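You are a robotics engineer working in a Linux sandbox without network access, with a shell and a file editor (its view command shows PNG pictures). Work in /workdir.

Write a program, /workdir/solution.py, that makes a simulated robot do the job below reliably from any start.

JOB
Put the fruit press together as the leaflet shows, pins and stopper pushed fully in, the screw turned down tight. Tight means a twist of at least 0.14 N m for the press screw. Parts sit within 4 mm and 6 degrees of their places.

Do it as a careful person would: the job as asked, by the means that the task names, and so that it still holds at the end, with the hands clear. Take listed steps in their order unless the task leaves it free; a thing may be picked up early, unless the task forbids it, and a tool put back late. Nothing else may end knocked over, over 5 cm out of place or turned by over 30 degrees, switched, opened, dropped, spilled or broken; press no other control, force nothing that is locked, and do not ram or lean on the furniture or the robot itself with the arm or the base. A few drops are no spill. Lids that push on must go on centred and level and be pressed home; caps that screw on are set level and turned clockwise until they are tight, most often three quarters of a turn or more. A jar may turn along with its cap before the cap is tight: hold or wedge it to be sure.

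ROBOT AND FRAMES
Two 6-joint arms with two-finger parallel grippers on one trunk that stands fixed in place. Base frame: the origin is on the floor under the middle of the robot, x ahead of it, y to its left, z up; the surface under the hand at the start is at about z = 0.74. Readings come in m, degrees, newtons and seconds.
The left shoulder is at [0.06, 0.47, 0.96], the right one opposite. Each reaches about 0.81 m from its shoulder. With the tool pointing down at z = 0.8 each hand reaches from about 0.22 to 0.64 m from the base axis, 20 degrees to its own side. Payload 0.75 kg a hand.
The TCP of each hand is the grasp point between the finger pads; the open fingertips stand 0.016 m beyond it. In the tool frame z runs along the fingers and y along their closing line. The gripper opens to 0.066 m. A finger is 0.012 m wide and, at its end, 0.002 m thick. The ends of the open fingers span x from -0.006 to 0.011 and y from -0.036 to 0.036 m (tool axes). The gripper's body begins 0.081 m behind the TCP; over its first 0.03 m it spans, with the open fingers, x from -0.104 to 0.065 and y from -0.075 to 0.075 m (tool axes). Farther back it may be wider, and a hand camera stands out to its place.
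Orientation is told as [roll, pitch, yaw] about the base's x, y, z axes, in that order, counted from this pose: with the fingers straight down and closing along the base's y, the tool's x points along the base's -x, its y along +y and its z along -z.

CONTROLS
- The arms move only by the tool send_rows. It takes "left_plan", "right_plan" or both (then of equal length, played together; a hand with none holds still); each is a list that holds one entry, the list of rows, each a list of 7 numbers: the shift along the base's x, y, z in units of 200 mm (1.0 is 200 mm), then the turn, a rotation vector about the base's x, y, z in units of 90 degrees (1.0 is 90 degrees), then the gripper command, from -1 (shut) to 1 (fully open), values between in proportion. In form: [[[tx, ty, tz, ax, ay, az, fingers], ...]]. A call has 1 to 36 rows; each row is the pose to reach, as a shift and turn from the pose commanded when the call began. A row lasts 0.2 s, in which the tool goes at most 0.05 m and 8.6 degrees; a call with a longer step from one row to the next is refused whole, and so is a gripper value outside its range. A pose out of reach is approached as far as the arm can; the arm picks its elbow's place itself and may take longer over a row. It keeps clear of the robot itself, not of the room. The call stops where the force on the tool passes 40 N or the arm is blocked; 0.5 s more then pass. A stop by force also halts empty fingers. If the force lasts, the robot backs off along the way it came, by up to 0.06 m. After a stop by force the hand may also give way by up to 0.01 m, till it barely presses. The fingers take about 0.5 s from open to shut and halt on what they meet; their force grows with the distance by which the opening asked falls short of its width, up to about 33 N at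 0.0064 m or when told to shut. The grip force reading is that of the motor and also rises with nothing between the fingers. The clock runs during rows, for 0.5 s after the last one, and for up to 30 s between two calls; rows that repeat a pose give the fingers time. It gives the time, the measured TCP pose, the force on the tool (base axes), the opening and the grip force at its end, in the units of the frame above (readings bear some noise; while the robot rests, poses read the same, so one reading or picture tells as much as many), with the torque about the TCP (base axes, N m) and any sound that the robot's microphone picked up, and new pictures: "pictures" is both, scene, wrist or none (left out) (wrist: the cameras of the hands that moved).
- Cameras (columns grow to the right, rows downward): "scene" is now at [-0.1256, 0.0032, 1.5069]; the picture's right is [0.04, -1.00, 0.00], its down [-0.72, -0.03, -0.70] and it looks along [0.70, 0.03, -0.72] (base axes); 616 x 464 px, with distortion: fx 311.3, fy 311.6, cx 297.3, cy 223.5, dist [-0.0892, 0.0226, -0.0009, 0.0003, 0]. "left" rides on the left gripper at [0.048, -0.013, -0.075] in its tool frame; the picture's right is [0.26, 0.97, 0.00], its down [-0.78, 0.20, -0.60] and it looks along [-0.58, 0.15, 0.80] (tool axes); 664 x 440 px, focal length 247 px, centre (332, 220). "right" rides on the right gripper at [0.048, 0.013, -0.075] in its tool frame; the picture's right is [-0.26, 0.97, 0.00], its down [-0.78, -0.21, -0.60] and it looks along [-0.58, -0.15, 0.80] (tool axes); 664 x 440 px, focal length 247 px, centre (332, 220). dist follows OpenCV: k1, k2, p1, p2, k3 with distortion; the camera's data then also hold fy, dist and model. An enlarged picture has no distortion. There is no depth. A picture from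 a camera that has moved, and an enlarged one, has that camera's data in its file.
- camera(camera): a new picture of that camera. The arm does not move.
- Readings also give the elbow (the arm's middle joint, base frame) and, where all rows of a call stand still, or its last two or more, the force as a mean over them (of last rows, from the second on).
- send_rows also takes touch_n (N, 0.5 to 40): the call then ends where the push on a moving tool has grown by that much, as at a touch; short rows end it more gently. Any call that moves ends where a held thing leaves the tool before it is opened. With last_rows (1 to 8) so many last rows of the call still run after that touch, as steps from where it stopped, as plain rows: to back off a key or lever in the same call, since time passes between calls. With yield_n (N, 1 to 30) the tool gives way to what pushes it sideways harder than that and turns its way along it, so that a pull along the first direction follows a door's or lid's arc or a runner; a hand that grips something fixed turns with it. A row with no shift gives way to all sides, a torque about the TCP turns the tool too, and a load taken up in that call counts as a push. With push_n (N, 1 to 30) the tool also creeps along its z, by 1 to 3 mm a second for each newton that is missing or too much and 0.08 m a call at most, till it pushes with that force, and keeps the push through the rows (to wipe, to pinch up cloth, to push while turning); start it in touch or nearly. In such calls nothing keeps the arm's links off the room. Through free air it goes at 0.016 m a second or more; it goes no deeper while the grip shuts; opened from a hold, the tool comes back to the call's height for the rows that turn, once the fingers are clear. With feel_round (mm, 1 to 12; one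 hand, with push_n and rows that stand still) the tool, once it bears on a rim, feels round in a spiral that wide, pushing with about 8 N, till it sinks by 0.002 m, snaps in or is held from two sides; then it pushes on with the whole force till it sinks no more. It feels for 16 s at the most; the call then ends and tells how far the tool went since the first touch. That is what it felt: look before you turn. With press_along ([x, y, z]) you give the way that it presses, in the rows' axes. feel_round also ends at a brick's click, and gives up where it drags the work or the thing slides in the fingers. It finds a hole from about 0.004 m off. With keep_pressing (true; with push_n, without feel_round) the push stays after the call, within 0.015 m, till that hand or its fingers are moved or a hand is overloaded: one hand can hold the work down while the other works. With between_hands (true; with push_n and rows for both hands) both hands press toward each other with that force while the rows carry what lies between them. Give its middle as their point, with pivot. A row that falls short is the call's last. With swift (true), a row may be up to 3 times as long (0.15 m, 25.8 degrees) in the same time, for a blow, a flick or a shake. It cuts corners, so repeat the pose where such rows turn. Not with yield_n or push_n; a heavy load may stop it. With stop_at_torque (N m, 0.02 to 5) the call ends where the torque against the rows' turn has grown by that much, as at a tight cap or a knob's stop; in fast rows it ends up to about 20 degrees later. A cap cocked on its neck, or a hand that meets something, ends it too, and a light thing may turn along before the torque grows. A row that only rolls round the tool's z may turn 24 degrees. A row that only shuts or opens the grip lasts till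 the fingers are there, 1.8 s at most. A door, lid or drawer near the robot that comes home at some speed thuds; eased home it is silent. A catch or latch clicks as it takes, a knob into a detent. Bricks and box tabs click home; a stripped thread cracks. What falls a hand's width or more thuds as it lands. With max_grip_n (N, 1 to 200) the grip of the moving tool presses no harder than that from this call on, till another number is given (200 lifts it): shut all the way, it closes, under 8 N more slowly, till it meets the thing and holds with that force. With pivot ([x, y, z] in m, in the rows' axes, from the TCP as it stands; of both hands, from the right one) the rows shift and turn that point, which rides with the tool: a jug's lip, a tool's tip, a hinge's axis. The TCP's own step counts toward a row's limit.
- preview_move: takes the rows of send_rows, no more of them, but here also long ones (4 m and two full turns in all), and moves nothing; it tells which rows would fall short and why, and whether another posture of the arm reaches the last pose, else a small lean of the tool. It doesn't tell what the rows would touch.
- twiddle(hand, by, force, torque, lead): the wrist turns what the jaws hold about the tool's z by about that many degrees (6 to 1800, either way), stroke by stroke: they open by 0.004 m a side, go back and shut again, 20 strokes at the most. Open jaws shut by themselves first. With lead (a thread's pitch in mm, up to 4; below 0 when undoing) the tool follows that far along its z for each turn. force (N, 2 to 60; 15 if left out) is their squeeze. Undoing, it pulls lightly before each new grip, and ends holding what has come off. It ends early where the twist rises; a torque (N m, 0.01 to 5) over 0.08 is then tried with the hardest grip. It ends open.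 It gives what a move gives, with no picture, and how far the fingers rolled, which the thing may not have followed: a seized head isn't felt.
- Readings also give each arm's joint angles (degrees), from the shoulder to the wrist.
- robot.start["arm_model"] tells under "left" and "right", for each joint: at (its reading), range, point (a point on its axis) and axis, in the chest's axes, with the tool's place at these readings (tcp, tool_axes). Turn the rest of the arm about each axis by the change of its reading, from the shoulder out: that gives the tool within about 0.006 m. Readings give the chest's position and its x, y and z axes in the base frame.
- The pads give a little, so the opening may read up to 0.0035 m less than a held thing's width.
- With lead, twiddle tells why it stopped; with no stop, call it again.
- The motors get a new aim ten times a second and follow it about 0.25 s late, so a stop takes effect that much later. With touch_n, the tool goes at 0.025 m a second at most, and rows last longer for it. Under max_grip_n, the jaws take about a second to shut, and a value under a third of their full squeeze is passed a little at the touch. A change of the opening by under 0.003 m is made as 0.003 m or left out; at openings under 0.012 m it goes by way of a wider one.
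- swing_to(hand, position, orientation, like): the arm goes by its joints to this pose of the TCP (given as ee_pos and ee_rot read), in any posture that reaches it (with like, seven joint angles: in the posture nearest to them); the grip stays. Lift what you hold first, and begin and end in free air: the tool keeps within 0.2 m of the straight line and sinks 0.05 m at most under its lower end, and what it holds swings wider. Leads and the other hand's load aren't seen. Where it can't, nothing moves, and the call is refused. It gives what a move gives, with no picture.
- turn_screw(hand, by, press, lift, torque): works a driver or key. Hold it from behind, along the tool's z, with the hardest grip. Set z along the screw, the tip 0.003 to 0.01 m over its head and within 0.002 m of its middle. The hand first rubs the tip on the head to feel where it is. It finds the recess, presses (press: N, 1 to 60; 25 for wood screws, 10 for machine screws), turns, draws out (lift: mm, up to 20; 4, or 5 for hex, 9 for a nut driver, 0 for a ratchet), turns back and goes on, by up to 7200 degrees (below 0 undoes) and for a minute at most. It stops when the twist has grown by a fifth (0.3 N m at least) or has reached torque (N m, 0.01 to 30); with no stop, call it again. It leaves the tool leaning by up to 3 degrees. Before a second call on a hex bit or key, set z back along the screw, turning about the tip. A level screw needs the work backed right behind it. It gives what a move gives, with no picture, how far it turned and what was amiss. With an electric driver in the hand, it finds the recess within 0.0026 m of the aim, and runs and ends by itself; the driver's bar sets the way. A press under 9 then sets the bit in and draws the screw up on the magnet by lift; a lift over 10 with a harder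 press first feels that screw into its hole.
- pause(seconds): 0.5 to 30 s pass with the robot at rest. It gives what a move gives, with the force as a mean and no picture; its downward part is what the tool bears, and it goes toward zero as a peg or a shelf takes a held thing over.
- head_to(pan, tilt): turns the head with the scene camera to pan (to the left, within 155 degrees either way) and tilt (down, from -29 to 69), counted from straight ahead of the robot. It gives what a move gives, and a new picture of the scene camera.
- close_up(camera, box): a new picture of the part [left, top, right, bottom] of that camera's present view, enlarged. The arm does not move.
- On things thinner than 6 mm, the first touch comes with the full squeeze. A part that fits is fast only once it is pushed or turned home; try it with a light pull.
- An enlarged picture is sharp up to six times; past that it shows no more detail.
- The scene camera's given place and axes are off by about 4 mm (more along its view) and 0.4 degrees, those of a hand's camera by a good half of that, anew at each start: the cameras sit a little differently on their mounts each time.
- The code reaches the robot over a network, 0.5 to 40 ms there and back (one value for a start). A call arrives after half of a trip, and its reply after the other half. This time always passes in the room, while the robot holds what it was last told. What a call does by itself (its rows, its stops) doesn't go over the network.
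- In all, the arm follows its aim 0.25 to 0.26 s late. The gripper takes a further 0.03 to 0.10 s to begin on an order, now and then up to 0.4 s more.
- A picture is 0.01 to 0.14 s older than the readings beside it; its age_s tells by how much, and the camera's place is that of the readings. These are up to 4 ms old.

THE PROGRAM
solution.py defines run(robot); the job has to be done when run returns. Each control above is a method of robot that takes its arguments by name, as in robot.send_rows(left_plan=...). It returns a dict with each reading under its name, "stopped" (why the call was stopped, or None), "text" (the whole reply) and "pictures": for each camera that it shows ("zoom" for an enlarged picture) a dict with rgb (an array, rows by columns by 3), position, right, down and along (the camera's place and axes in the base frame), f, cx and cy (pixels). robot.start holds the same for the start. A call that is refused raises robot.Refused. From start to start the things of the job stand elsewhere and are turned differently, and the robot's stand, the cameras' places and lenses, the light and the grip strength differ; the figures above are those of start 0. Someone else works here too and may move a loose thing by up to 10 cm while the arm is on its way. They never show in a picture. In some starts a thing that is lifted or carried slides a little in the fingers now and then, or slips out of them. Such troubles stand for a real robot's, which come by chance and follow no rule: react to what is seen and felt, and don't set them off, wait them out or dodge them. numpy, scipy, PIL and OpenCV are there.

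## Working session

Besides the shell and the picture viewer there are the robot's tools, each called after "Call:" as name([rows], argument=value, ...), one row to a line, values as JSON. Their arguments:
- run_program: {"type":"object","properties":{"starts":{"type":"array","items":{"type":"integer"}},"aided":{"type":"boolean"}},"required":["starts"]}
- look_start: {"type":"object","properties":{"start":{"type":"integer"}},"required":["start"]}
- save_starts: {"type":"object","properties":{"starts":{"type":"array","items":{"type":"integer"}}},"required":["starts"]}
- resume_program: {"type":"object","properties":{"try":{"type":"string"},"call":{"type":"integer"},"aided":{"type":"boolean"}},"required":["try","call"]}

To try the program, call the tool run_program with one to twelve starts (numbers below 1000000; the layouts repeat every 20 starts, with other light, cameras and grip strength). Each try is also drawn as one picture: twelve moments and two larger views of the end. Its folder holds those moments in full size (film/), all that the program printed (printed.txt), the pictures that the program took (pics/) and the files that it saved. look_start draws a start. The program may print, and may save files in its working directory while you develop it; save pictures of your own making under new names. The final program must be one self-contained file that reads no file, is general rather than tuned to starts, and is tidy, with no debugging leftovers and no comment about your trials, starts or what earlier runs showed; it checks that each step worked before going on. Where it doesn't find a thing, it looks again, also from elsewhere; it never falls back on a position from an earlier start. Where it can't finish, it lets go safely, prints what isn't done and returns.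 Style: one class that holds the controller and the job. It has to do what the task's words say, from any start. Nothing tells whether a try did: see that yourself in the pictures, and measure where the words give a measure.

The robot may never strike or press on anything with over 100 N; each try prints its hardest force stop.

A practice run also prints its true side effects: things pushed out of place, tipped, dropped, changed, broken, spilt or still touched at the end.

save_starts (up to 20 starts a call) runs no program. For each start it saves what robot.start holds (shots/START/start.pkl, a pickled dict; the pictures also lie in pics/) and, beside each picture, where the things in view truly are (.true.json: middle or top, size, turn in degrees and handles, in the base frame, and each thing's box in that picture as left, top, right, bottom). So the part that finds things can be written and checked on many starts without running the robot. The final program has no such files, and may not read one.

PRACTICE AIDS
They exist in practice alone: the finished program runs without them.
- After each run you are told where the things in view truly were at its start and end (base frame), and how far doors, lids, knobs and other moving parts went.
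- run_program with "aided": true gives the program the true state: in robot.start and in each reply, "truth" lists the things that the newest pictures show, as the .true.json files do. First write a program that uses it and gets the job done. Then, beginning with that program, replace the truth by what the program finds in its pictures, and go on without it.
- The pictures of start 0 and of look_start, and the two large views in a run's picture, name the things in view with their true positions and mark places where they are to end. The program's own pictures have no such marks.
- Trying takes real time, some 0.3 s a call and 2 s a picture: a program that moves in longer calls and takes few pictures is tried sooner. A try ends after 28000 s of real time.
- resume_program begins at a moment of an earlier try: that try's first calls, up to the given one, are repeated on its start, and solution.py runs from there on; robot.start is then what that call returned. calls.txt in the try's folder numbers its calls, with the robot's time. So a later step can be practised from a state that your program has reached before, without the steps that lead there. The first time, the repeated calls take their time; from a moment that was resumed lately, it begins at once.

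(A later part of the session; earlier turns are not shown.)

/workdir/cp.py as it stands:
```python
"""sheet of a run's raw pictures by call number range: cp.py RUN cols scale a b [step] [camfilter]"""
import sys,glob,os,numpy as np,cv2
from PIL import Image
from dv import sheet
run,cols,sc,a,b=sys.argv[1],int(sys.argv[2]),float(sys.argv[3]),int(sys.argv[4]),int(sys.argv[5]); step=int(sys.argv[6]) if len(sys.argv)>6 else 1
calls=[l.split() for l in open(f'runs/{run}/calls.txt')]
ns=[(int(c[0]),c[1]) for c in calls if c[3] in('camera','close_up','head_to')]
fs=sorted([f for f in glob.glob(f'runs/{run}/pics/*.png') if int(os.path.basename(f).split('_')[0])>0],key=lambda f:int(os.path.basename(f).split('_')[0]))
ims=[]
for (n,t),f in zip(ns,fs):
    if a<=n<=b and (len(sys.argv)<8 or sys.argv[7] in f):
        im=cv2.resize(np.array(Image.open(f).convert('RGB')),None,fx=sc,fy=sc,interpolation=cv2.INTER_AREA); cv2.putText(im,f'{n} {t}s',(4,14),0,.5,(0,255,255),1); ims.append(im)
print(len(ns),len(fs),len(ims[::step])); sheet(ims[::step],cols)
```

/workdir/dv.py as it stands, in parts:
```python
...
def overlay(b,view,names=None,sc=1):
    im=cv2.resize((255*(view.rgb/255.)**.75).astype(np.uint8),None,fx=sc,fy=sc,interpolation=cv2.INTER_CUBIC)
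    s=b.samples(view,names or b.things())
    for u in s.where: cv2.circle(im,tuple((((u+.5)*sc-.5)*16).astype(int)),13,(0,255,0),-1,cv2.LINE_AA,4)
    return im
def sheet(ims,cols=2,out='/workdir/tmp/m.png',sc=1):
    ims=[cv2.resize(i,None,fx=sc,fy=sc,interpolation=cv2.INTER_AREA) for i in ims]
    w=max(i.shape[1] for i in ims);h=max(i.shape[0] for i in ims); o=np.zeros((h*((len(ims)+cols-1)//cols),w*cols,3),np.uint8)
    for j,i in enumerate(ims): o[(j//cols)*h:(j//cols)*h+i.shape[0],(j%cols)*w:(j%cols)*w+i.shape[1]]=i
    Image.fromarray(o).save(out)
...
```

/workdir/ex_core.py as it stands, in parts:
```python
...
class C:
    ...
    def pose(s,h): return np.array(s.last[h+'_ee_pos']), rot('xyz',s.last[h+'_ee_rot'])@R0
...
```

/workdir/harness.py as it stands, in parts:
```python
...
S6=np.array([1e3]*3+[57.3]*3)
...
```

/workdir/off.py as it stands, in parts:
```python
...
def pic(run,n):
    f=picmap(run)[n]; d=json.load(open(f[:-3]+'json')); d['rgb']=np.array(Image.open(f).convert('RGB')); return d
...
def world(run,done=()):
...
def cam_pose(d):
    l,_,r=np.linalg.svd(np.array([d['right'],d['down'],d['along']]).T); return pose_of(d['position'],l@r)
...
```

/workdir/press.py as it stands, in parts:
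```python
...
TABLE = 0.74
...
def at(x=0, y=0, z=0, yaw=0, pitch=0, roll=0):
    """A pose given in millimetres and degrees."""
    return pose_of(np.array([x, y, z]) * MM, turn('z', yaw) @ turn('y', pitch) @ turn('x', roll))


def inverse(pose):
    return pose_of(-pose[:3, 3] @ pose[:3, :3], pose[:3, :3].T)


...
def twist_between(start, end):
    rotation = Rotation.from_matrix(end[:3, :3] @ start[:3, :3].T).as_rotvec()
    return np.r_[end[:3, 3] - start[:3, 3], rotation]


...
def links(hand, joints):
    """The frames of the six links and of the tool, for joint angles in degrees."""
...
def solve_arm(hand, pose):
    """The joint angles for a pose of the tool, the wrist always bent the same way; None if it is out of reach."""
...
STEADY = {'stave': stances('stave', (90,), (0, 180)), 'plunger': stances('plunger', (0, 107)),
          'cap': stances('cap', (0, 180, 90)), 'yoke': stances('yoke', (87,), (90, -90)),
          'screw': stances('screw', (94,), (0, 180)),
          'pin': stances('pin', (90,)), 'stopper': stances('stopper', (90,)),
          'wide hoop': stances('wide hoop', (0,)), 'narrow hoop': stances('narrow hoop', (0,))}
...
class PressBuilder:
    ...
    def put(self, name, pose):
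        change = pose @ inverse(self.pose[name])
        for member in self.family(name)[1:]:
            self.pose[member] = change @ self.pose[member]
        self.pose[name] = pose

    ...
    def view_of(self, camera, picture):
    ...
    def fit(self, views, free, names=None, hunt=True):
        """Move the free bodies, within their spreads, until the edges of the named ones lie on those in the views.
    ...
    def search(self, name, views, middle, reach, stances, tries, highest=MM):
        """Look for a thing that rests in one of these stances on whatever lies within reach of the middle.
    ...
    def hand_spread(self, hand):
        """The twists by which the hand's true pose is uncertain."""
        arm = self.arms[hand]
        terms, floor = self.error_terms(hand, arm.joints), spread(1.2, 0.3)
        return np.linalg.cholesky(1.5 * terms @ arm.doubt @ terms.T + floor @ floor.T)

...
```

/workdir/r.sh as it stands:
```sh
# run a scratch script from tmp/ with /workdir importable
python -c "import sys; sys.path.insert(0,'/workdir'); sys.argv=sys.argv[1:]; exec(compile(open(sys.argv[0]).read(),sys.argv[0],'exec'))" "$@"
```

View /workdir/runs/055_start122/film.png

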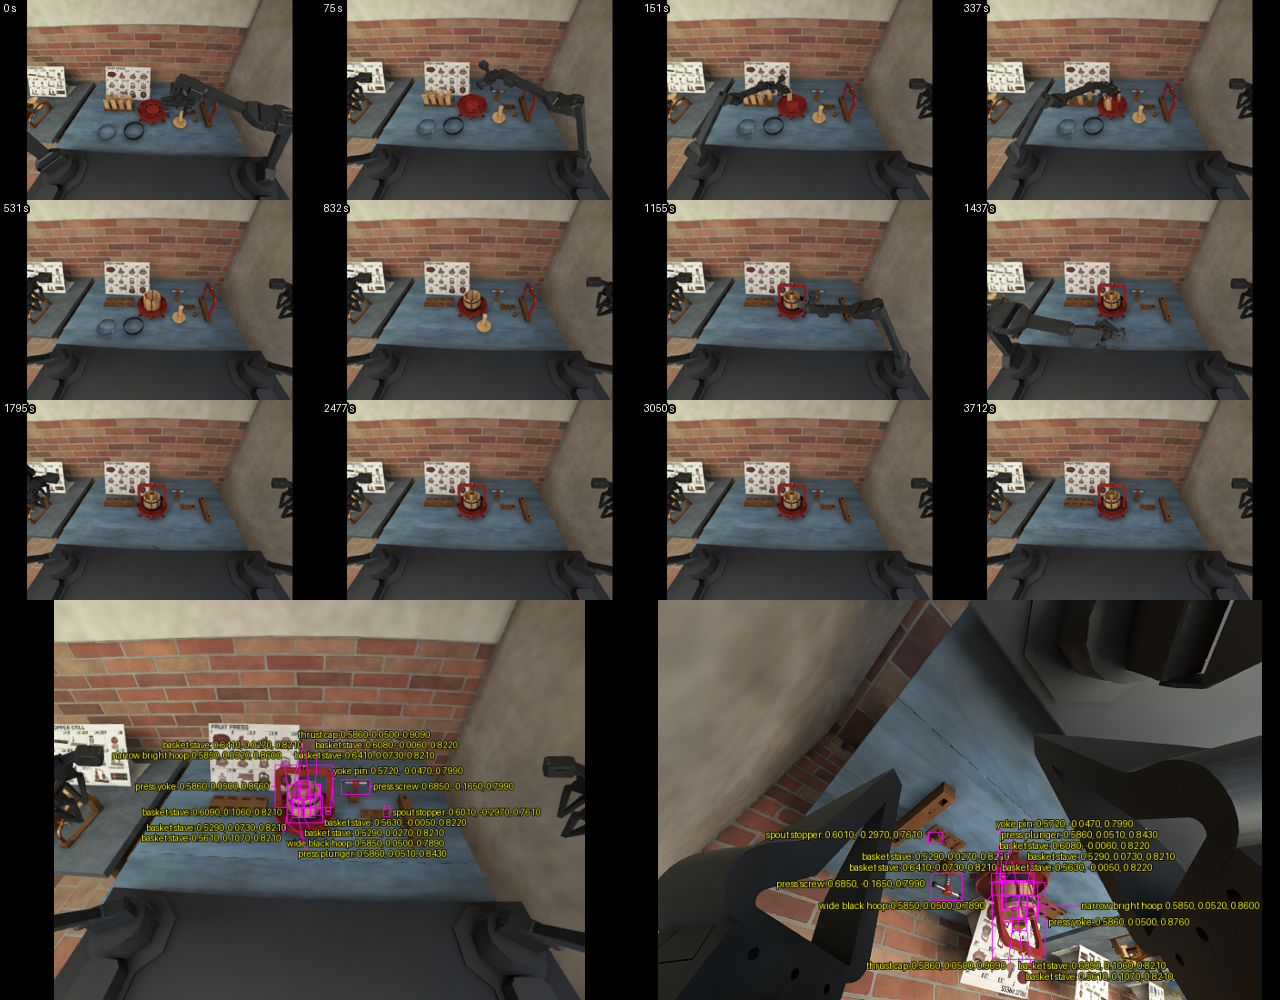

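View /workdir/runs/055_start125/film.png

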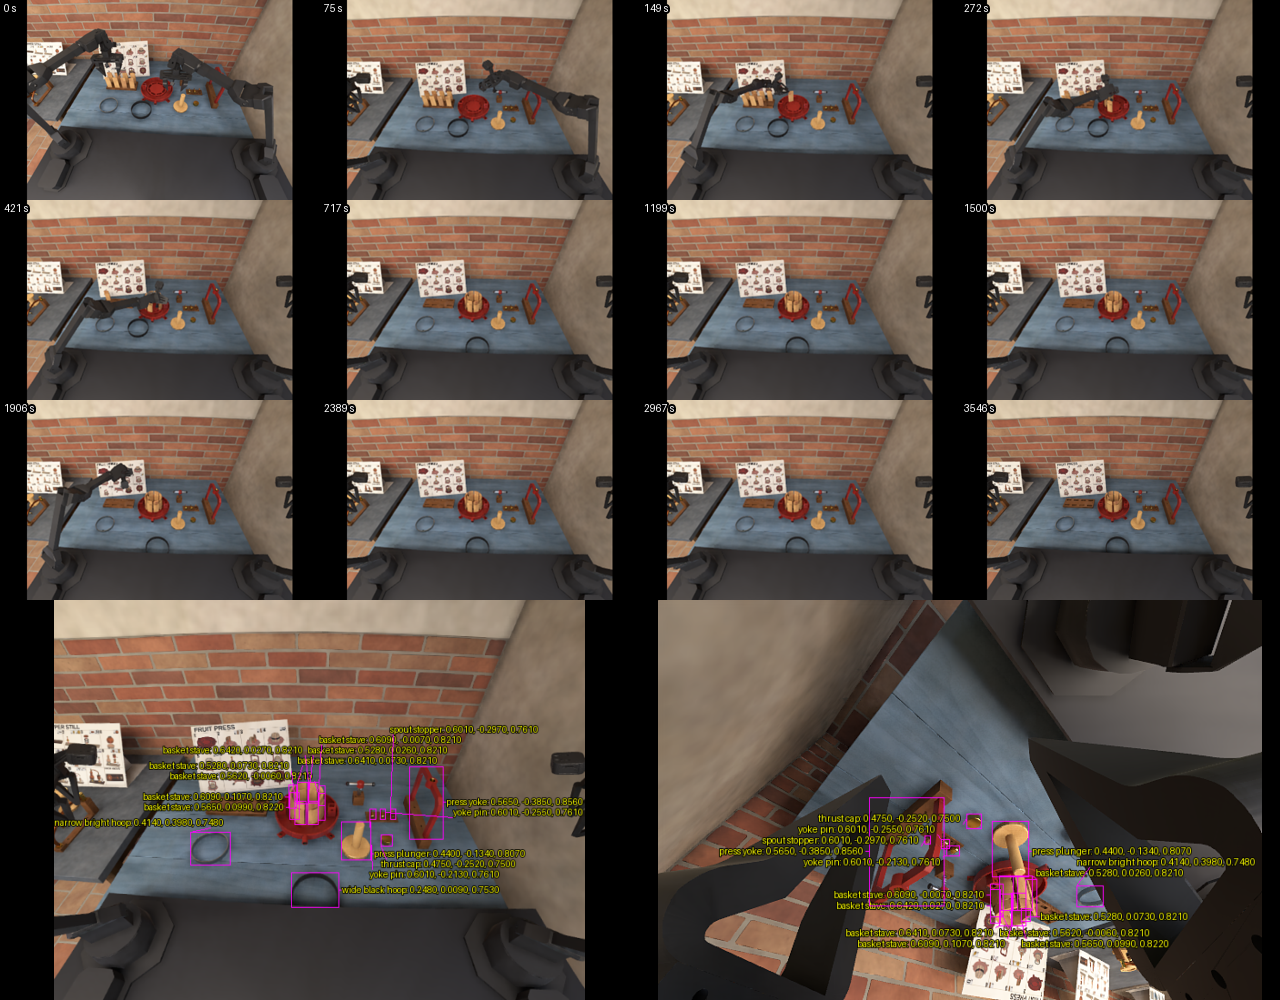

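```bash
cd /workdir; awk '$2>1340 && $2<1560' runs/055_start122/calls.txt | awk '{printf "%s:%d:%s ", $1,$2,substr($4,1,5)} END{print ""}'; grep -n "trunk\|'wall'\|TRUNK" src/*.py | cut -c1-200
```

```text
770:1347:close 771:1347:close 772:1348:close 773:1357:close 774:1357:close 775:1358:close 776:1374:send_ 777:1374:camer 778:1375:close 779:1375:close 780:1389:send_ 781:1389:close 782:1397:send_ 783:1399:send_ 784:1399:camer 785:1399:close 786:1399:close 787:1399:close 788:1408:send_ 789:1409:send_ 790:1409:close 791:1417:send_ 792:1418:send_ 793:1418:camer 794:1419:close 795:1419:close 796:1419:close 797:1427:send_ 798:1428:send_ 799:1428:close 800:1436:send_ 801:1438:send_ 802:1438:camer 803:1438:close 804:1438:close 805:1438:close 806:1446:send_ 807:1448:send_ 808:1451:send_ 809:1453:send_ 810:1453:camer 811:1454:close 812:1454:camer 813:1454:close 814:1461:send_ 815:1463:send_ 816:1472:send_ 817:1472:camer 818:1472:close 819:1472:camer 820:1473:close 821:1485:send_ 822:1490:send_ 823:1490:camer 824:1490:close 825:1490:close 826:1498:send_ 827:1498:close 828:1498:close 829:1498:close 830:1498:close 831:1498:camer 832:1498:close 833:1499:close 834:1501:close 835:1501:close 836:1502:close 837:1505:close 838:1506:close 839:1506:close 840:1515:close 841:1523:send_ 842:1525:send_ 843:1525:camer 844:1526:close 845:1526:close 846:1526:close 847:1534:send_ 848:1536:send_ 849:1536:close 850:1544:send_ 851:1546:send_ 852:1546:camer 853:1547:close 854:1547:close 855:1547:close 856:1555:send_ 857:1557:send_ 858:1557:close 859:1557:camer 860:1558:close 861:1558:close 
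src/a_geometry.py:378:    'trunk': shape('any', block((-100, 190), (-600, 600), (740, 858))),
src/b_vision.py:26:        self.add('trunk', SHAPES['trunk'], np.eye(4))
```

```bash
cd /workdir; python cp.py 055_start122 6 0.38 640 775 1 ; sed -n 20,60p src/b_vision.py
```

```text
1128 1128 87
            self.add(hand + ' camera', None, mount, hand)
            self.add(hand + ' grip', None, np.eye(4), hand)
            for finger in (1, -1):
                self.add(f'{hand} finger {finger}', finger_shape(finger), np.eye(4), hand)
            for link in ('upper arm', 'forearm'):
                self.add(f'{hand} {link}', SHAPES[link], np.eye(4))
        self.add('trunk', SHAPES['trunk'], np.eye(4))
        self.note(robot.start)

    # ------------------------------------------------------------ the model of the room

    def add(self, name, form, pose, parent=None):
        self.pose[name], self.parent[name] = pose, parent
        if form is not None:
            self.shape[name] = form

    def family(self, name):
        """A body and all that rides on it."""
        riders = [self.family(child) for child, parent in self.parent.items() if parent == name]
        return sum(riders, [name])

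    def put(self, name, pose):
        change = pose @ inverse(self.pose[name])
        for member in self.family(name)[1:]:
            self.pose[member] = change @ self.pose[member]
        self.pose[name] = pose

    def things(self):
        """The bodies that are not part of the robot."""
        return [name for name in self.shape if name.split()[0] not in SIDE]

    def others(self, name):
        """The things that do not belong to this one."""
        return [thing for thing in self.things() if thing not in self.family(name)]

    def visible(self, name):
        """Those of a body's family that have edges to see."""
        return [member for member in self.family(name) if member in self.shape and len(self.shape[member].points)]

    def solids(self, names):
        frames = [self.pose[name] @ self.shape[name].frames for name in names]
```

View /workdir/tmp/m.png

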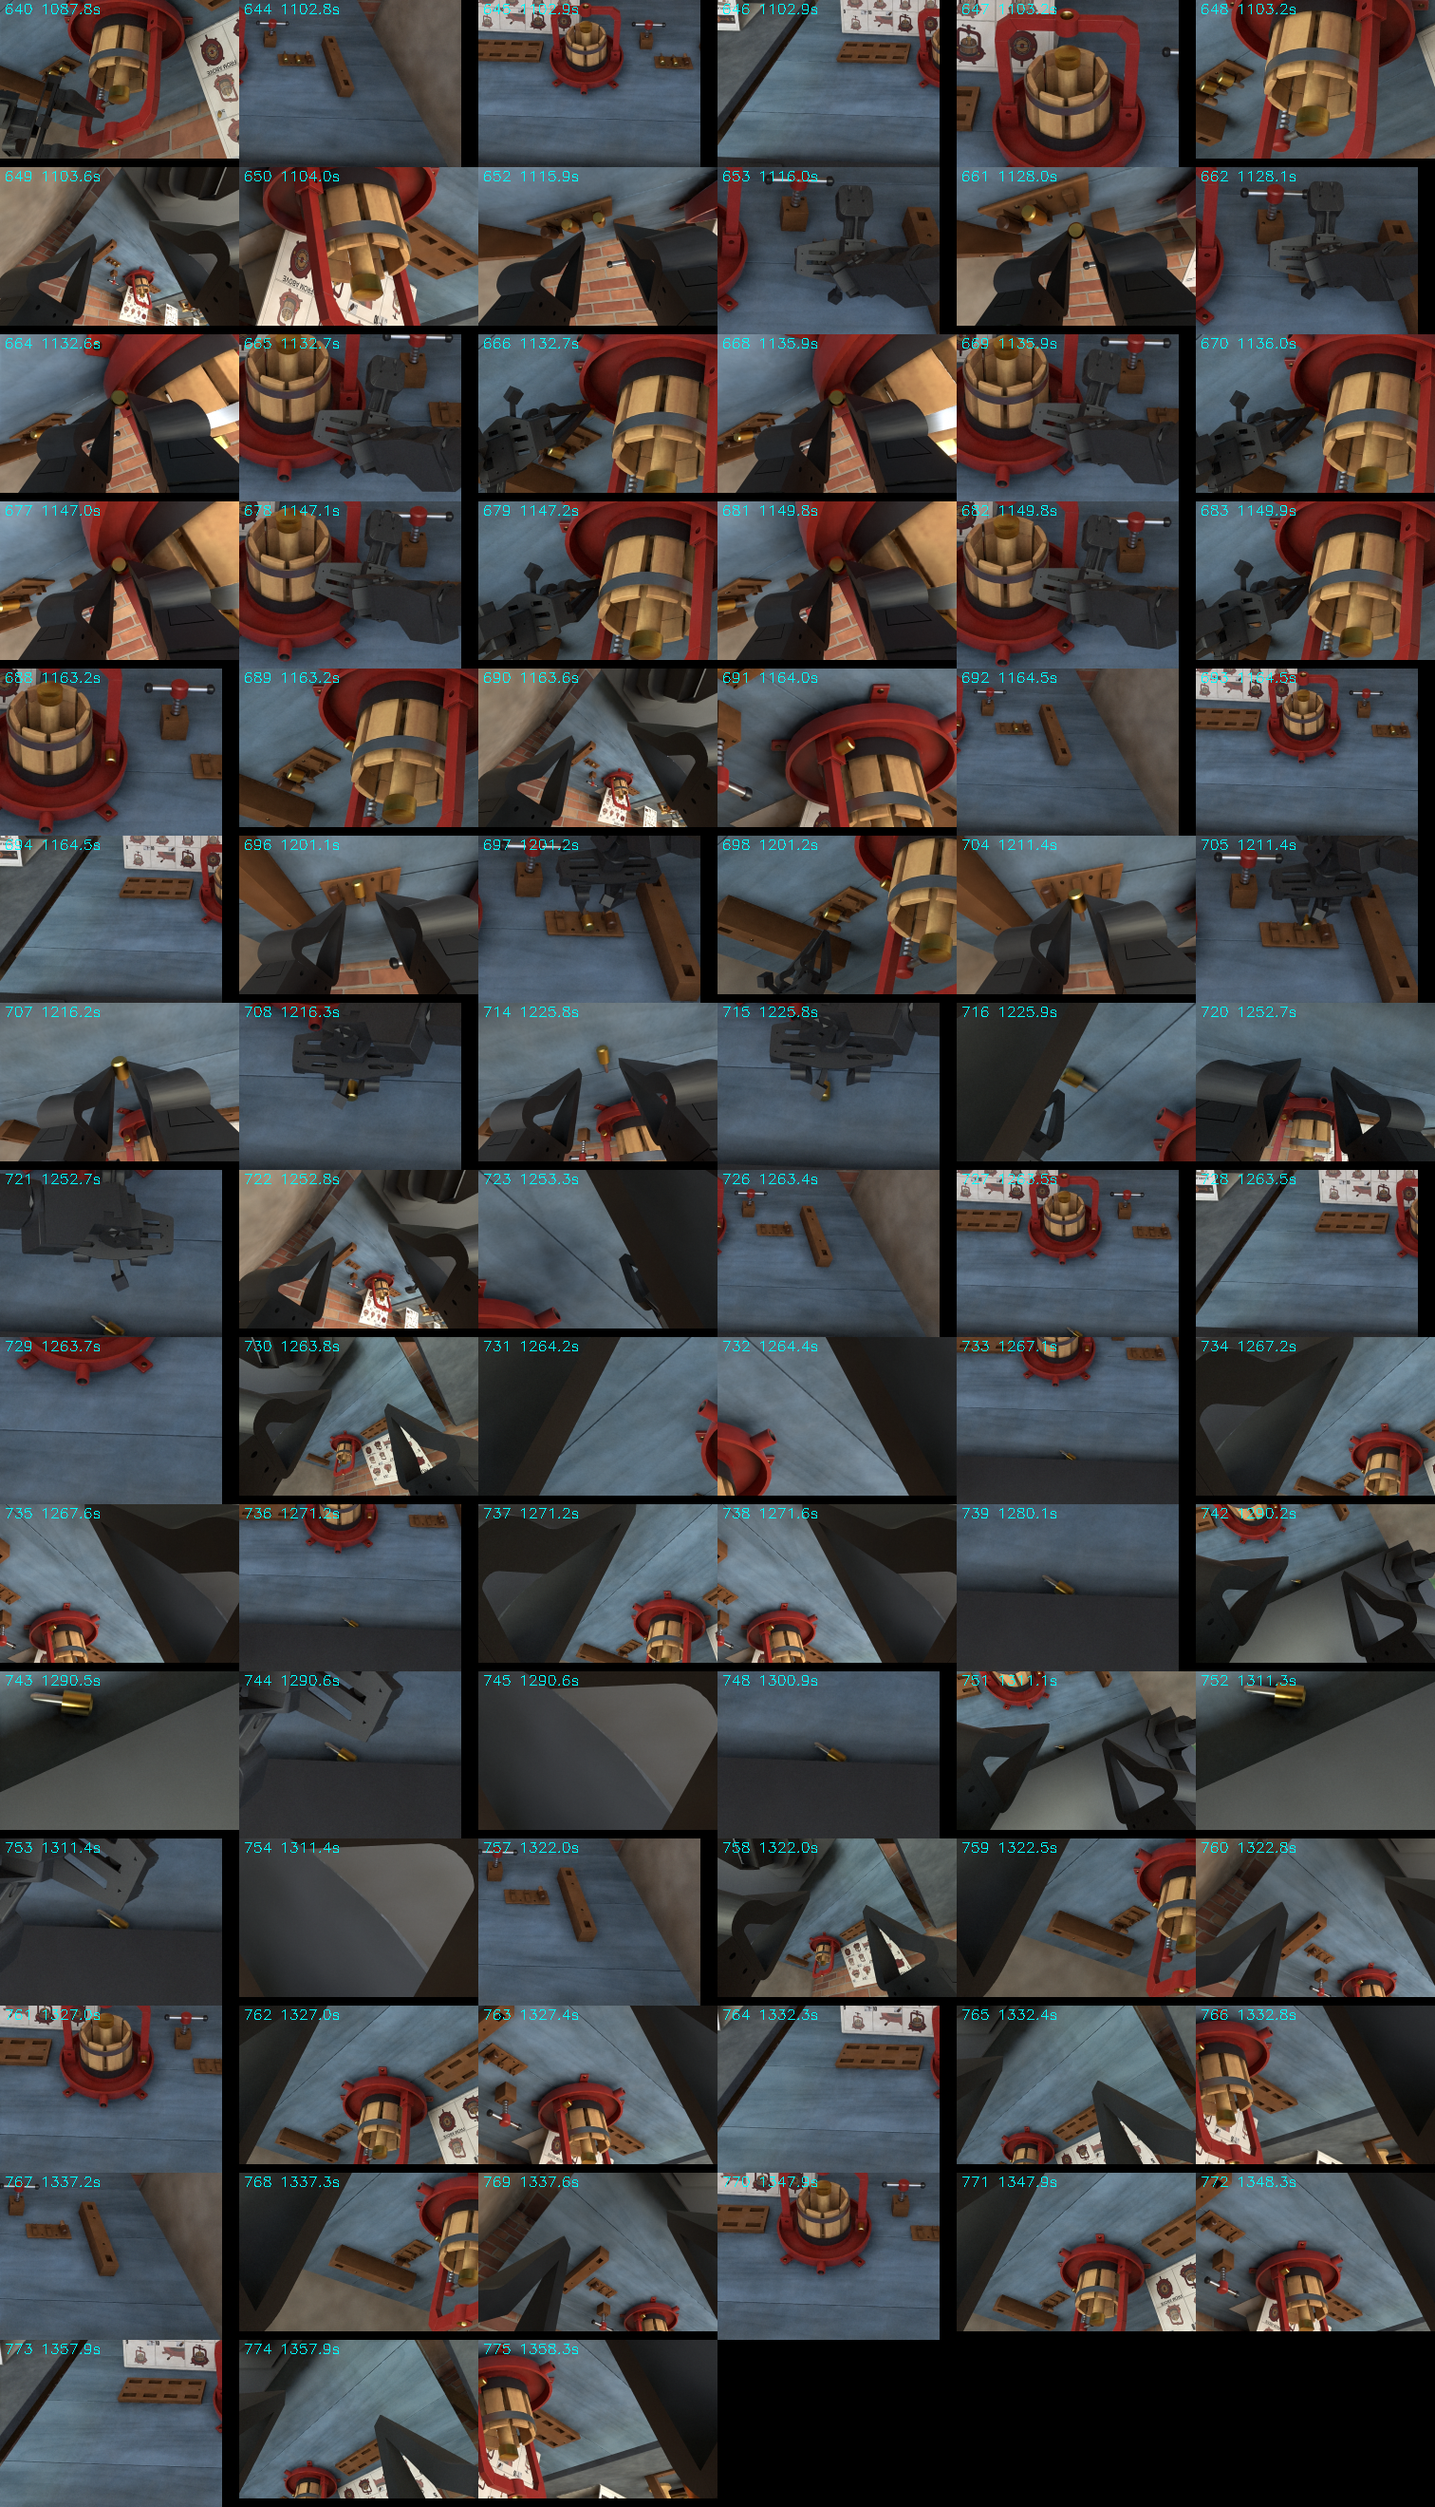

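```bash
cd /workdir; sed -n 60,258p src/b_vision.py; sed -n 366,384p src/a_geometry.py; sed -n 1,80p harness.py
```

```text
        frames = [self.pose[name] @ self.shape[name].frames for name in names]
        sizes = [self.shape[name].sizes for name in names]
        return np.concatenate(frames + [np.zeros((0, 4, 4))]), np.concatenate(sizes + [np.zeros((0, 5))])

    def outline(self, name, eye):
        """Points on the edges of a body as seen from the eye, and the step along the edge at each."""
        form, pose = self.shape[name], self.pose[name]
        points, steps = [carry(pose, form.points)], [form.steps @ pose[:3, :3].T]
        for own, (radius, low, high) in form.barrels:
            axes = pose @ own
            x, y, _ = carry(inverse(axes), eye[None])[0]
            count = int(np.clip((high - low) / 0.004, 2, 12))
            heights = low + (high - low) * (np.arange(count) + 0.5) / count
            for sign in (1, -1):
                angle = np.arctan2(y, x) + sign * np.arccos(min(1, radius / (np.hypot(x, y) + 1e-9)))
                points.append(carry(axes, np.outer(heights, UP) + radius * np.array([np.cos(angle), np.sin(angle), 0])))
                steps.append(np.tile(axes[:3, 2] * (high - low) / count, (count, 1)))
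        return np.concatenate(points), np.concatenate(steps)

    # ------------------------------------------------------------ seeing

    def view_of(self, camera, picture):
        rgb = np.ascontiguousarray(picture['rgb'])
        view = Record(camera=camera, eye=camera + ' camera', f=picture['f'], rgb=rgb, maps={}, known=None,
                      centre=np.array([picture['cx'], picture['cy']]), size=np.array(rgb.shape[1::-1]),
                      image=cv2.GaussianBlur(rgb.astype(np.float32), (0, 0), 0.7), colours=colour_masks(rgb))
        view.gates = {colour: cv2.dilate(mask.astype(np.uint8), np.ones((7, 7))) > 0
                      for colour, mask in view.colours.items()}
        return view

    def look(self, camera, points=None, margin=0.012):
        """A picture from a camera, enlarged to the given points as far as that stays sharp."""
        if points is None:
            return self.view_of(camera, self.robot.camera(camera=camera)['pictures'][camera])
        lens = self.robot.start['pictures'][camera]
        size = np.array(lens['rgb'].shape[1::-1])
        local = carry(inverse(self.pose[camera + ' camera']), np.asarray(points))
        depth = np.maximum(local[:, 2:], 0.03)
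        slopes = local[:, :2] / depth
        squares = (slopes ** 2).sum(axis=1)[:, None]
        bend = lens['dist'][:2] if lens.get('dist') is not None else (0, 0)
        where = lens['f'] * slopes * (1 + bend[0] * squares + bend[1] * squares ** 2) + (lens['cx'], lens['cy'])
        border = lens['f'] * margin / depth
        low, high = np.clip([(where - border).min(axis=0), (where + border).max(axis=0)], 0, size)
        half = size * np.clip(((high - low) / size).max(), 1 / 6, 0.99) / 2
        middle = np.clip((low + high) / 2, half, size - half)
        reply = self.robot.close_up(camera=camera, box=np.r_[middle - half, middle + half].tolist())
        return self.view_of(camera, reply['pictures']['zoom'])

    def project(self, view, points):
        """Where points lie in a view, and how far ahead of the camera."""
        eye = self.pose[view.eye]
        local = (points - eye[:3, 3]) @ eye[:3, :3]
        return view.centre + view.f * local[..., :2] / np.maximum(local[..., 2:], 0.005), local[..., 2]

    def finger_mask(self, view):
        """The part of a hand camera's picture that its own fingers cover."""
        mask = np.zeros(view.size[::-1], np.uint8)
        blade = np.array([(8.5, -0.5, 16), (-1.5, -0.5, 16), (9.5, 3.5, 16), (-25, 6, -50), (22, 5, -43),
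                          (21, 27, -43), (-25, 27, -50)])
        knuckle = np.array([(x, y, z) for x, z in ((21, -42), (27, -46), (30, -54), (-26, -52), (-26, -81))
                            for y in (5, 41)])
        for finger in (1, -1):
            for piece in (blade, knuckle):
                corners = carry(self.pose[f'{view.camera} finger {finger}'], piece * (1, finger, 1) * MM)
                hull = cv2.convexHull(self.project(view, corners)[0].astype(np.int32))
                cv2.fillConvexPoly(mask, hull, 1)
        return cv2.dilate(mask, np.ones((7, 7))) > 0

    def screens(self, view):
        """The bodies that can hide others in a view. The leaflet is known only roughly."""
        return [name for name in self.shape if name != 'leaflet' and not name.startswith(view.camera)]

    def samples(self, view, names):
        """The points on the edges of these bodies that a view should show, and how they move in it."""
        eye = self.pose[view.eye]
        outlines = [self.outline(name, eye[:3, 3]) for name in names]
        points, steps = (np.concatenate(column) for column in zip(*outlines))
        owner = np.repeat(np.arange(len(names)), [len(outline[0]) for outline in outlines])
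        where, depth = self.project(view, points)
        along = self.project(view, points + steps)[0] - self.project(view, points - steps)[0]
        length = np.linalg.norm(along, axis=1) / 2
        keep = (depth > 0.015) & (length > 0.3) & ((where > 3) & (where < view.size - 4)).all(axis=1)
        if view.camera in SIDE and not names[0].startswith(view.camera):
            keep &= ~pixels(self.finger_mask(view), where)
        if view.known is not None:
            keep &= ~pixels(view.known, where)
        keep[keep] = ~hidden(points[keep], eye[:3, 3], *self.solids(self.screens(view)))
        where, depth = where[keep], depth[keep]
        slopes = (where - view.centre) / view.f
        motion = (eye[:3, :2].T - slopes[..., None] * eye[:3, 2]) * (view.f / depth)[:, None, None]
        return Record(view=view, names=names, points=points[keep], owner=owner[keep], where=where, motion=motion,
                      steps=along[keep] / 2, normals=along[keep, ::-1] * (0.5, -0.5) / length[keep, None],
                      weights=np.minimum(length[keep] / 4, 1),
                      level=abs(steps[keep, 2]) < 0.5 * np.linalg.norm(steps[keep], axis=1),
                      colours=np.array([self.shape[name].colour for name in names])[owner[keep]])

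    def sensitivity(self, seen, free):
        """How the samples move in their picture with each of the free twists."""
        columns = []
        for name, twists in free.items():
            family = self.family(name)
            sign = np.isin(seen.names, family)[seen.owner] - float(seen.view.eye in family)
            lever = (seen.points - self.pose[name][:3, 3])[:, None]
            moves = np.concatenate([seen.motion, np.cross(lever, seen.motion)], axis=2)
            columns.append(sign[:, None, None] * moves @ twists)
        return np.concatenate(columns, axis=2)

    def edge_gaps(self, view, colour, where, normals):
        """How far it is from these pixels to the next edge of like direction."""
        if colour not in view.maps:
            view.maps[colour] = edge_distances(view.rgb, view.gates[colour])
        direction = np.round(np.arctan2(normals[..., 1], normals[..., 0]) * 8 / np.pi).astype(int) % 8
        spot = np.clip(where + 0.5, 0, view.size - 1).astype(int)
        return view.maps[colour][direction, spot[..., 1], spot[..., 0]]

    def nudge(self, free, amounts):
        for name, twists in free.items():
            self.put(name, twisted(self.pose[name], twists @ amounts[:twists.shape[1]]))
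            amounts = amounts[twists.shape[1]:]

    def hunt(self, views, free, names):
        """The amounts of the free twists that bring most edges onto edges, searched at random from coarse to fine."""
        groups = []
        for view in views:
            seen = self.samples(view, names)
            moves = self.sensitivity(seen, free)
            useful = seen.weights * (abs(moves).max(axis=(1, 2)) > 0.05)
            chosen = self.random.random(len(useful)) < useful * 260 / max(useful.sum(), 260)
            for colour in set(seen.colours[chosen]):
                part = chosen & (seen.colours == colour)
                groups.append((view, colour, seen.where[part], seen.normals[part], moves[part].astype(np.float32)))
        size = sum(twists.shape[1] for twists in free.values())
        if not groups:
            return np.zeros(size)
        across = np.concatenate([np.einsum('ni,nik->nk', group[3], group[4]) for group in groups])
        metric = across.T @ across / len(across)
        blur = np.clip(np.sqrt(np.trace(metric)) / 3, 1.5, 9)
        trials = self.random.normal(0, 1.3, (3000, size))
        trials[0] = 0
        for _ in range(6):
            score = -1.5 * (trials ** 2).sum(axis=1)
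            for view, colour, where, normals, moves in groups:
                moved = where + (trials.astype(np.float32) @ moves.reshape(-1, size).T).reshape(len(trials), -1, 2)
                score += (1 / (1 + (self.edge_gaps(view, colour, moved, normals) / blur) ** 2)).sum(axis=1)
            best = trials[np.argsort(-score)[:40]]
            noise = np.linalg.cholesky(np.linalg.inv(2 * np.eye(size) + metric / (0.6 * blur) ** 2))
            trials = np.r_[best, np.repeat(best, 20, axis=0) + self.random.normal(size=(800, size)) @ noise.T]
            blur = max(0.6 * blur, 1.2)
        return best[0]

    def fit(self, views, free, names=None, hunt=True):
        """Move the free bodies, within their spreads, until the edges of the named ones lie on those in the views.

        Returns for each named body how many of its edge points were in view and what share of them was met.
        """
        names = names or self.things()
        amounts = np.zeros(sum(twists.shape[1] for twists in free.values()))
        if hunt:
            amounts = self.hunt(views, free, names)
            self.nudge(free, amounts)
        for radius in (4, 3, 2, 2):
            rows, misses, weights, owners, shown, level = [], [], [], [], [], []
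            for view in views:
                seen = self.samples(view, names)
                miss, strength = np.zeros((2, len(seen.where)))
                for colour in set(seen.colours):
                    part = seen.colours == colour
                    miss[part], strength[part] = nearest_edges(view.image, view.gates[colour], seen.where[part],
                                                               seen.normals[part], radius)
                rows.append(np.einsum('ni,nik->nk', seen.normals, self.sensitivity(seen, free)))
                misses.append(miss)
                weights.append(seen.weights * np.minimum(strength / 12, 1))
                owners.append(seen.owner)
                shown.append(seen.weights)
                level.append(seen.level)
            rows, misses, weights, owners, shown = map(np.concatenate, (rows, misses, weights, owners, shown))
            step = np.zeros_like(amounts)
            for scale in np.geomspace(radius / 2, radius / 5, 6):
                trust = weights / (1 + ((misses - rows @ step) / scale) ** 2)
                normal = rows.T @ (rows * trust[:, None]) + np.eye(len(step))
                step = np.linalg.solve(normal, rows.T @ (trust * misses) - amounts)
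            self.nudge(free, step)
            amounts = amounts + step
        met = shown * (weights > 0) * (abs(misses - rows @ step) < 0.8)
        result = Record(amount={}, share={}, doubt={})
        for index, name in enumerate(names):
            result.amount[name] = shown[owners == index].sum()
            result.share[name] = met[owners == index].sum() / (result.amount[name] + 3)
        result.met, result.overall = met.sum(), met.sum() / (shown.sum() + 3)
        result.shown, result.evidence = shown.sum(), met.sum() - 0.4 * shown.sum()
        result.level_evidence = (met - 0.4 * shown) @ np.concatenate(level)
        covariance = np.linalg.inv(normal)
        for name, twists in free.items():
            count = twists.shape[1]
            result.doubt[name] = twists @ covariance[:count, :count] @ twists.T
            covariance = covariance[count:, count:]
        return result

    'block': shape('warm', box(21.8, 21.8, 0, 46.1) + ring(8.5, 46.1)),
    'cradle': cradle_shape(),
    'stave': stave_shape(),
    'wide hoop': hoop_shape('any', 72.3, 69.6, 26),
    'narrow hoop': hoop_shape('any', 67.9, 64.9, 16),
    'plunger': shape('warm', rod(52.1, 1, 14.1) + ring(52.1, 14.1) + ring(50.1, 16.1) + ring(52.1, 1)
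                     + rod(15, 14.1, 133) + ring(15, 133) + ring(13, 135)),
    'cap': shape('warm', rod(19.6, 0, 20) + ring(19.6, 20) + ring(19.6, 0) + ring(16.2, 0), 'brass'),
    'yoke': yoke_shape(),
    'screw': screw_shape(),
    'pin': shape('any', peg(3.85), 'brass', 1),
    'stopper': shape('warm', peg(5.9)),
    'trunk': shape('any', block((-100, 190), (-600, 600), (740, 858))),
    'upper arm': shape('any', block((-25, 70), (-30, 30), (0, 330))),
    'forearm': shape('any', block((-20, 320), (-32, 32), (-28, 28))),
}


def grasps(width, opening, place, headings, tilts, bother=0.0, reach=0, rolls=(0, 180)):
"""practice harness: logs calls, draws fits, saves state"""
import sys,os,pickle,time,traceback
sys.path.insert(0,'/workdir')
import press
from press import *
from dv import overlay
from PIL import Image
np.set_printoptions(precision=2,suppress=True,linewidth=200)
S6=np.array([1e3]*3+[57.3]*3)
LIMIT=1400
class TimeUp(Exception): pass
class Rob:
    def __init__(s,r,n=0): s.r=r; s.n=n; s.start=r.start; s.Refused=r.Refused; s.last=r.start; s.truth={}; s.t0=time.process_time(); s.log=[]; s.moves=[]
    def __getattr__(s,k):
        f=getattr(s.r,k)
        def g(**kw):
            if time.process_time()-s.t0>LIMIT: raise TimeUp()
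            r=f(**kw); s.n+=1
            if 'left_ee_pos' in r:
                s.last=r
                if r['stopped']: print('#',s.n,'STOP',r['stopped'])
                for l in r['text'].split('\n'):
                    if any(w in l for w in('sound','heard','click','thud','crack','short','slip')): print('#',s.n,l[:150])
            if 'truth' in r: s.truth=r['truth']
            s.log.append((s.n,k,r.get('text')))
            return r
        return g
class Dev(PressBuilder):
    draw=True
    def fit(s,views,free,names=None,hunt=True):
        top=sys._getframe(1).f_code.co_name not in('search','review','match','watch') and not(sys._getframe(1).f_code.co_name=='sight' and len(free)==1)
        if top and s.draw: pre=pickle.dumps((s.pose,s.parent,free,names,hunt,[(v.camera,v.f,v.centre,v.n) for v in views]))
        r=PressBuilder.fit(s,views,free,names,hunt)
        if top and s.draw:
            os.makedirs('fits',exist_ok=True); s.k=getattr(s,'k',0)+1
            open(f'fits/{views[-1].n:04d}_{s.k}.pkl','wb').write(pre)
            for v in views: Image.fromarray(overlay(s,v,names)).save(f'fits/{v.n:04d}.jpg',quality=88)
        return r
    def review(s,views,name,guesses,*a):
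        r=PressBuilder.review(s,views,name,guesses,*a)
        if s.draw:
            os.makedirs('fits',exist_ok=True)
            for v in views: Image.fromarray(overlay(s,v)).save(f'fits/{v.n:04d}.jpg',quality=88)
        return r
    def say(s,*w): print(s.robot.n,*[(x*S6).round(1) if isinstance(x,np.ndarray) and x.shape==(6,) else (round(x,3) if isinstance(x,float) else x) for x in w])
    def follow(s,hand,path,*a,**k):
        arm=s.arms[hand]; q0=arm.joints; tr=arm.trim.copy(); r=PressBuilder.follow(s,hand,path,*a,**k)
        s.robot.moves.append(dict(n=s.robot.n,hand=hand,q0=q0,path=np.array(path),q=arm.joints,trim=tr,holds=arm.holds,free=(a[0] if a else k.get('push')) is None,force=arm.force)); return r
    def sight(s,hand,name,*a,**k):
        h0=s.pose[hand]; p0=s.pose[name]; s.views=[]
        ok=PressBuilder.sight(s,hand,name,*a,**k); r=s.last_sight
        if s.draw:
            for v in s.views: Image.fromarray(overlay(s,v)).save(f'fits/{v.n:04d}.jpg',quality=88)
        s.say('  sight',name,'all %.2f part %.2f/%d'%(r.overall,r.share[name],r.amount[name]),'hand',twist_between(h0,s.pose[hand]),'part',twist_between(p0,s.pose[name]),'w %.1f'%(s.arms[hand].width*1e3)); return ok
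    def view_of(s,c,p):
        v=PressBuilder.view_of(s,c,p); v.n=s.robot.n; s.views=getattr(s,'views',[])[-3:]+[v]; return v
    def truth(s,name):
        """truth of the thing nearest to the model's, against the model (both relative to the base)"""
        T=s.robot.truth
        if isinstance(T,dict): T=T.get('things',[])
        if not T: return
        off=s.pose['base'][:3,3]-(.585,.05,.74); sk=SHAPES[kind_of(name)].skin
        mid=carry(s.pose[name],((sk.min(0)+sk.max(0))/2)[None])[0]-off
        t=min(T,key=lambda t:np.linalg.norm(np.array(t['centre'])-mid))
        print('   TRUTH',name,t['name'],(np.array(t['centre'])*1e3).round(1),t['yaw'],t['tilt'],'model',(mid*1e3).round(1))
    def mark(s,tag):
        d={k:v for k,v in s.__dict__.items() if k not in('robot','views') and not callable(v)}
        pickle.dump((d,s.robot.n,s.robot.start),open(f'state_{s.robot.n}.pkl','wb')); print('== MARK',tag,s.robot.n,'t',s.robot.last['time_s'],'cpu %d'%(time.process_time()-s.robot.t0))
def fresh(robot): return Dev(Rob(robot))
def resume(robot,run,n):
    import glob
    d,n,start=pickle.load(open(glob.glob(f'/workdir/runs/{run:03d}_*/state_{n}.pkl')[0] if isinstance(run,int) else f'/workdir/runs/{run}/state_{n}.pkl','rb'))
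    b=Dev.__new__(Dev); b.__dict__.update(d); b.robot=Rob(robot,n); b.robot.start=start
    for name in b.things(): b.shape[name]=SHAPES[kind_of(name)]
    for k,v in dict(tried=Counter(),lost=set(),strayed=set(),shaken=set(),ready=True,tight=False).items(): b.__dict__.setdefault(k,v)
    b.parent["leaflet"]="rack"
    b.add('trunk',SHAPES['trunk'],np.eye(4))
    if int(str(run)[:3])<42:
        for n in ('pin 0','pin 1','stopper'):
            b.pose[n]=b.pose[n]@at(z=35)
```

```bash
cd /workdir; cat > tmp/t6.py <<'EOF'
from off import *
run='055_start122'
ims=[pic(run,n)['rgb'] for n in (739,742,743,744)]
sheet(ims,2)
for n in (739,742,743,744,751,752):
    d=pic(run,n); print(n,np.round(d['position'],3),np.round(d['along'],2),d['f'],d['cx'],d['cy'])
EOF
sh r.sh tmp/t6.py
```

```text
739 [-0.12  0.    1.51] [ 0.74  0.03 -0.67] 1618.8 268.4 -463.7
742 [0.16 0.01 1.17] [ 0.1  -0.18 -0.98] 246.6 332.0 220.0
743 [0.16 0.01 1.17] [ 0.1  -0.18 -0.98] 1479.0 502.0 124.3
744 [-0.12  0.    1.51] [ 0.74  0.03 -0.67] 1618.8 268.4 -463.7
751 [0.16 0.02 1.17] [ 0.1  -0.18 -0.98] 246.6 332.0 220.0
752 [0.16 0.02 1.17] [ 0.1  -0.18 -0.98] 1478.1 508.5 121.1
```

View /workdir/tmp/m.png

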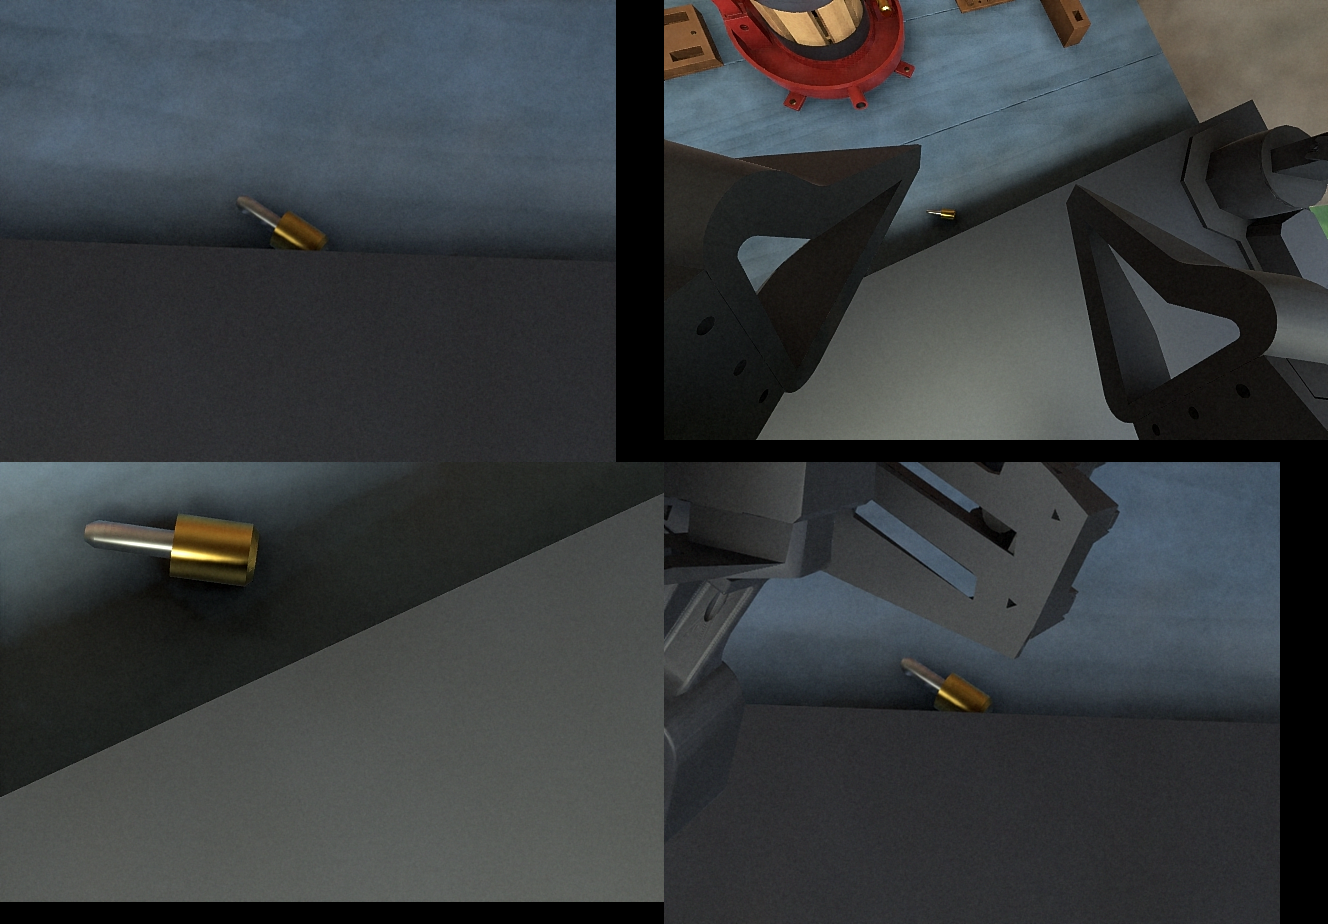

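```bash
cd /workdir; cat > tmp/t6.py <<'EOF'
from off import *
run='055_start122'
b=world(run,['staves','wide hoop','narrow hoop','plunger','cap','yoke','pin 0'])
b.parent['pin 1']=None; b.put('pin 1',at())
d=pic(run,742); cam='left'; v=b.view_of(cam,d); v.n=742
tool=cam_pose(d)@inverse(b.pose[cam+' camera'])@b.pose[cam]; b.put(cam,tool); j=solve_arm(cam,tool); print('joints',j)
arm=b.arms[cam]; arm.joints=j; f=links(cam,j); b.pose['left upper arm'],b.pose['left forearm']=f.upper,f.fore
for sc in (1,1,1,2,2,2):
    b.put(cam,tool); r=b.fit([v],{cam:sc*b.hand_spread(cam)}); print(sc,'%.2f/%d'%(r.overall,r.shown),(twist_between(tool,b.pose[cam])*S6).round(1))
    if r.overall>.6: best=b.pose[cam]
b.put(cam,best)
z=b.view_of(cam,pic(run,743)); s=b.view_of('scene',pic(run,739))
def ray(v,px):
    e=b.pose[v.eye]; dd=e[:3,:3]@np.r_[(np.array(px)-v.centre)/v.f,1]; return e[:3,3]+dd*(TABLE+.009-e[2,3])/dd[2]
print('head by hand',ray(z,(214,88)),'centre',ray(z,(332,220)),'by scene',ray(s,(299,232)))
for m,p in b.search('pin 1',[s],np.array([.3,0,TABLE]),.1,STEADY['pin'],12,.15)[:4]: print(m,p[:3,3].round(3),p[:3,2].round(2))
for m,p in b.search('pin 1',[s,z],np.array([.3,0,TABLE]),.1,STEADY['pin'],12,.15)[:4]: print(m,p[:3,3].round(3),p[:3,2].round(2))
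b.put('pin 1',b.search('pin 1',[s,z],np.array([.3,0,TABLE]),.1,STEADY['pin'],12,.15)[0][1])
sheet([overlay(b,x) for x in (v,z,s)],2)
# trunk edge
for px in ((0,238),(615,260)):
    e=b.pose[s.eye]; dd=e[:3,:3]@np.r_[(np.array(px)-s.centre)/s.f,1]; print('scene edge at z .858', e[:3,3]+dd*(.858-e[2,3])/dd[2], e[:3,3], dd/dd[2])
for px in ((0,335),(663,30)):
    e=b.pose[z.eye]; dd=e[:3,:3]@np.r_[(np.array(px)-z.centre)/z.f,1]; print('hand edge at z .858', e[:3,3]+dd*(.858-e[2,3])/dd[2], e[:3,3], dd/dd[2])
EOF
sh r.sh tmp/t6.py
```

```text
joints [-91.28   7.39  88.17  43.73  63.07 115.02]
1 0.80/522 [ 0.3  8.7  1.1 -2.5  3.7  1.2]
1 0.80/522 [ 0.3  8.8  1.  -2.5  3.7  1.2]
1 0.81/522 [ 0.3  8.8  1.  -2.5  3.7  1.2]
2 0.81/522 [ 0.3  8.9  1.  -2.5  3.7  1.1]
2 0.81/521 [ 0.3  8.9  1.  -2.5  3.7  1.1]
2 0.81/522 [ 0.3  8.9  1.  -2.5  3.7  1.1]
head by hand [0.23 0.   0.75] centre [ 0.18 -0.01  0.75] by scene [0.23 0.   0.75]
0.32601373056099875 [0.22 0.   0.86] [ 0.87 -0.5   0.01]
0.31814594742901914 [ 0.21 -0.01  0.87] [ 0.73 -0.68  0.04]
0.26133183031683327 [0.21 0.03 0.75] [-1.    0.01  0.04]
0.20494516022691345 [0.27 0.   0.75] [ 0.88 -0.47  0.04]
0.8834111945155269 [0.24 0.02 0.75] [0.54 0.84 0.01]
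0.5033875659410403 [ 0.21 -0.02  0.75] [-0.53 -0.85 -0.01]
0.3902243559800948 [0.21 0.01 0.75] [-0.84  0.54  0.07]
0.37791405196243977 [ 0.25 -0.01  0.75] [ 0.95 -0.32 -0.01]
scene edge at z .858 [0.17 0.12 0.86] [-0.12  0.    1.52] [-0.44 -0.18  1.  ]
scene edge at z .858 [ 0.17 -0.13  0.86] [-0.12  0.    1.52] [-0.44  0.2   1.  ]
hand edge at z .858 [0.18 0.07 0.86] [0.16 0.02 1.17] [-0.05 -0.13  1.  ]
hand edge at z .858 [ 0.18 -0.09  0.86] [0.16 0.02 1.17] [-0.05  0.36  1.  ]
```

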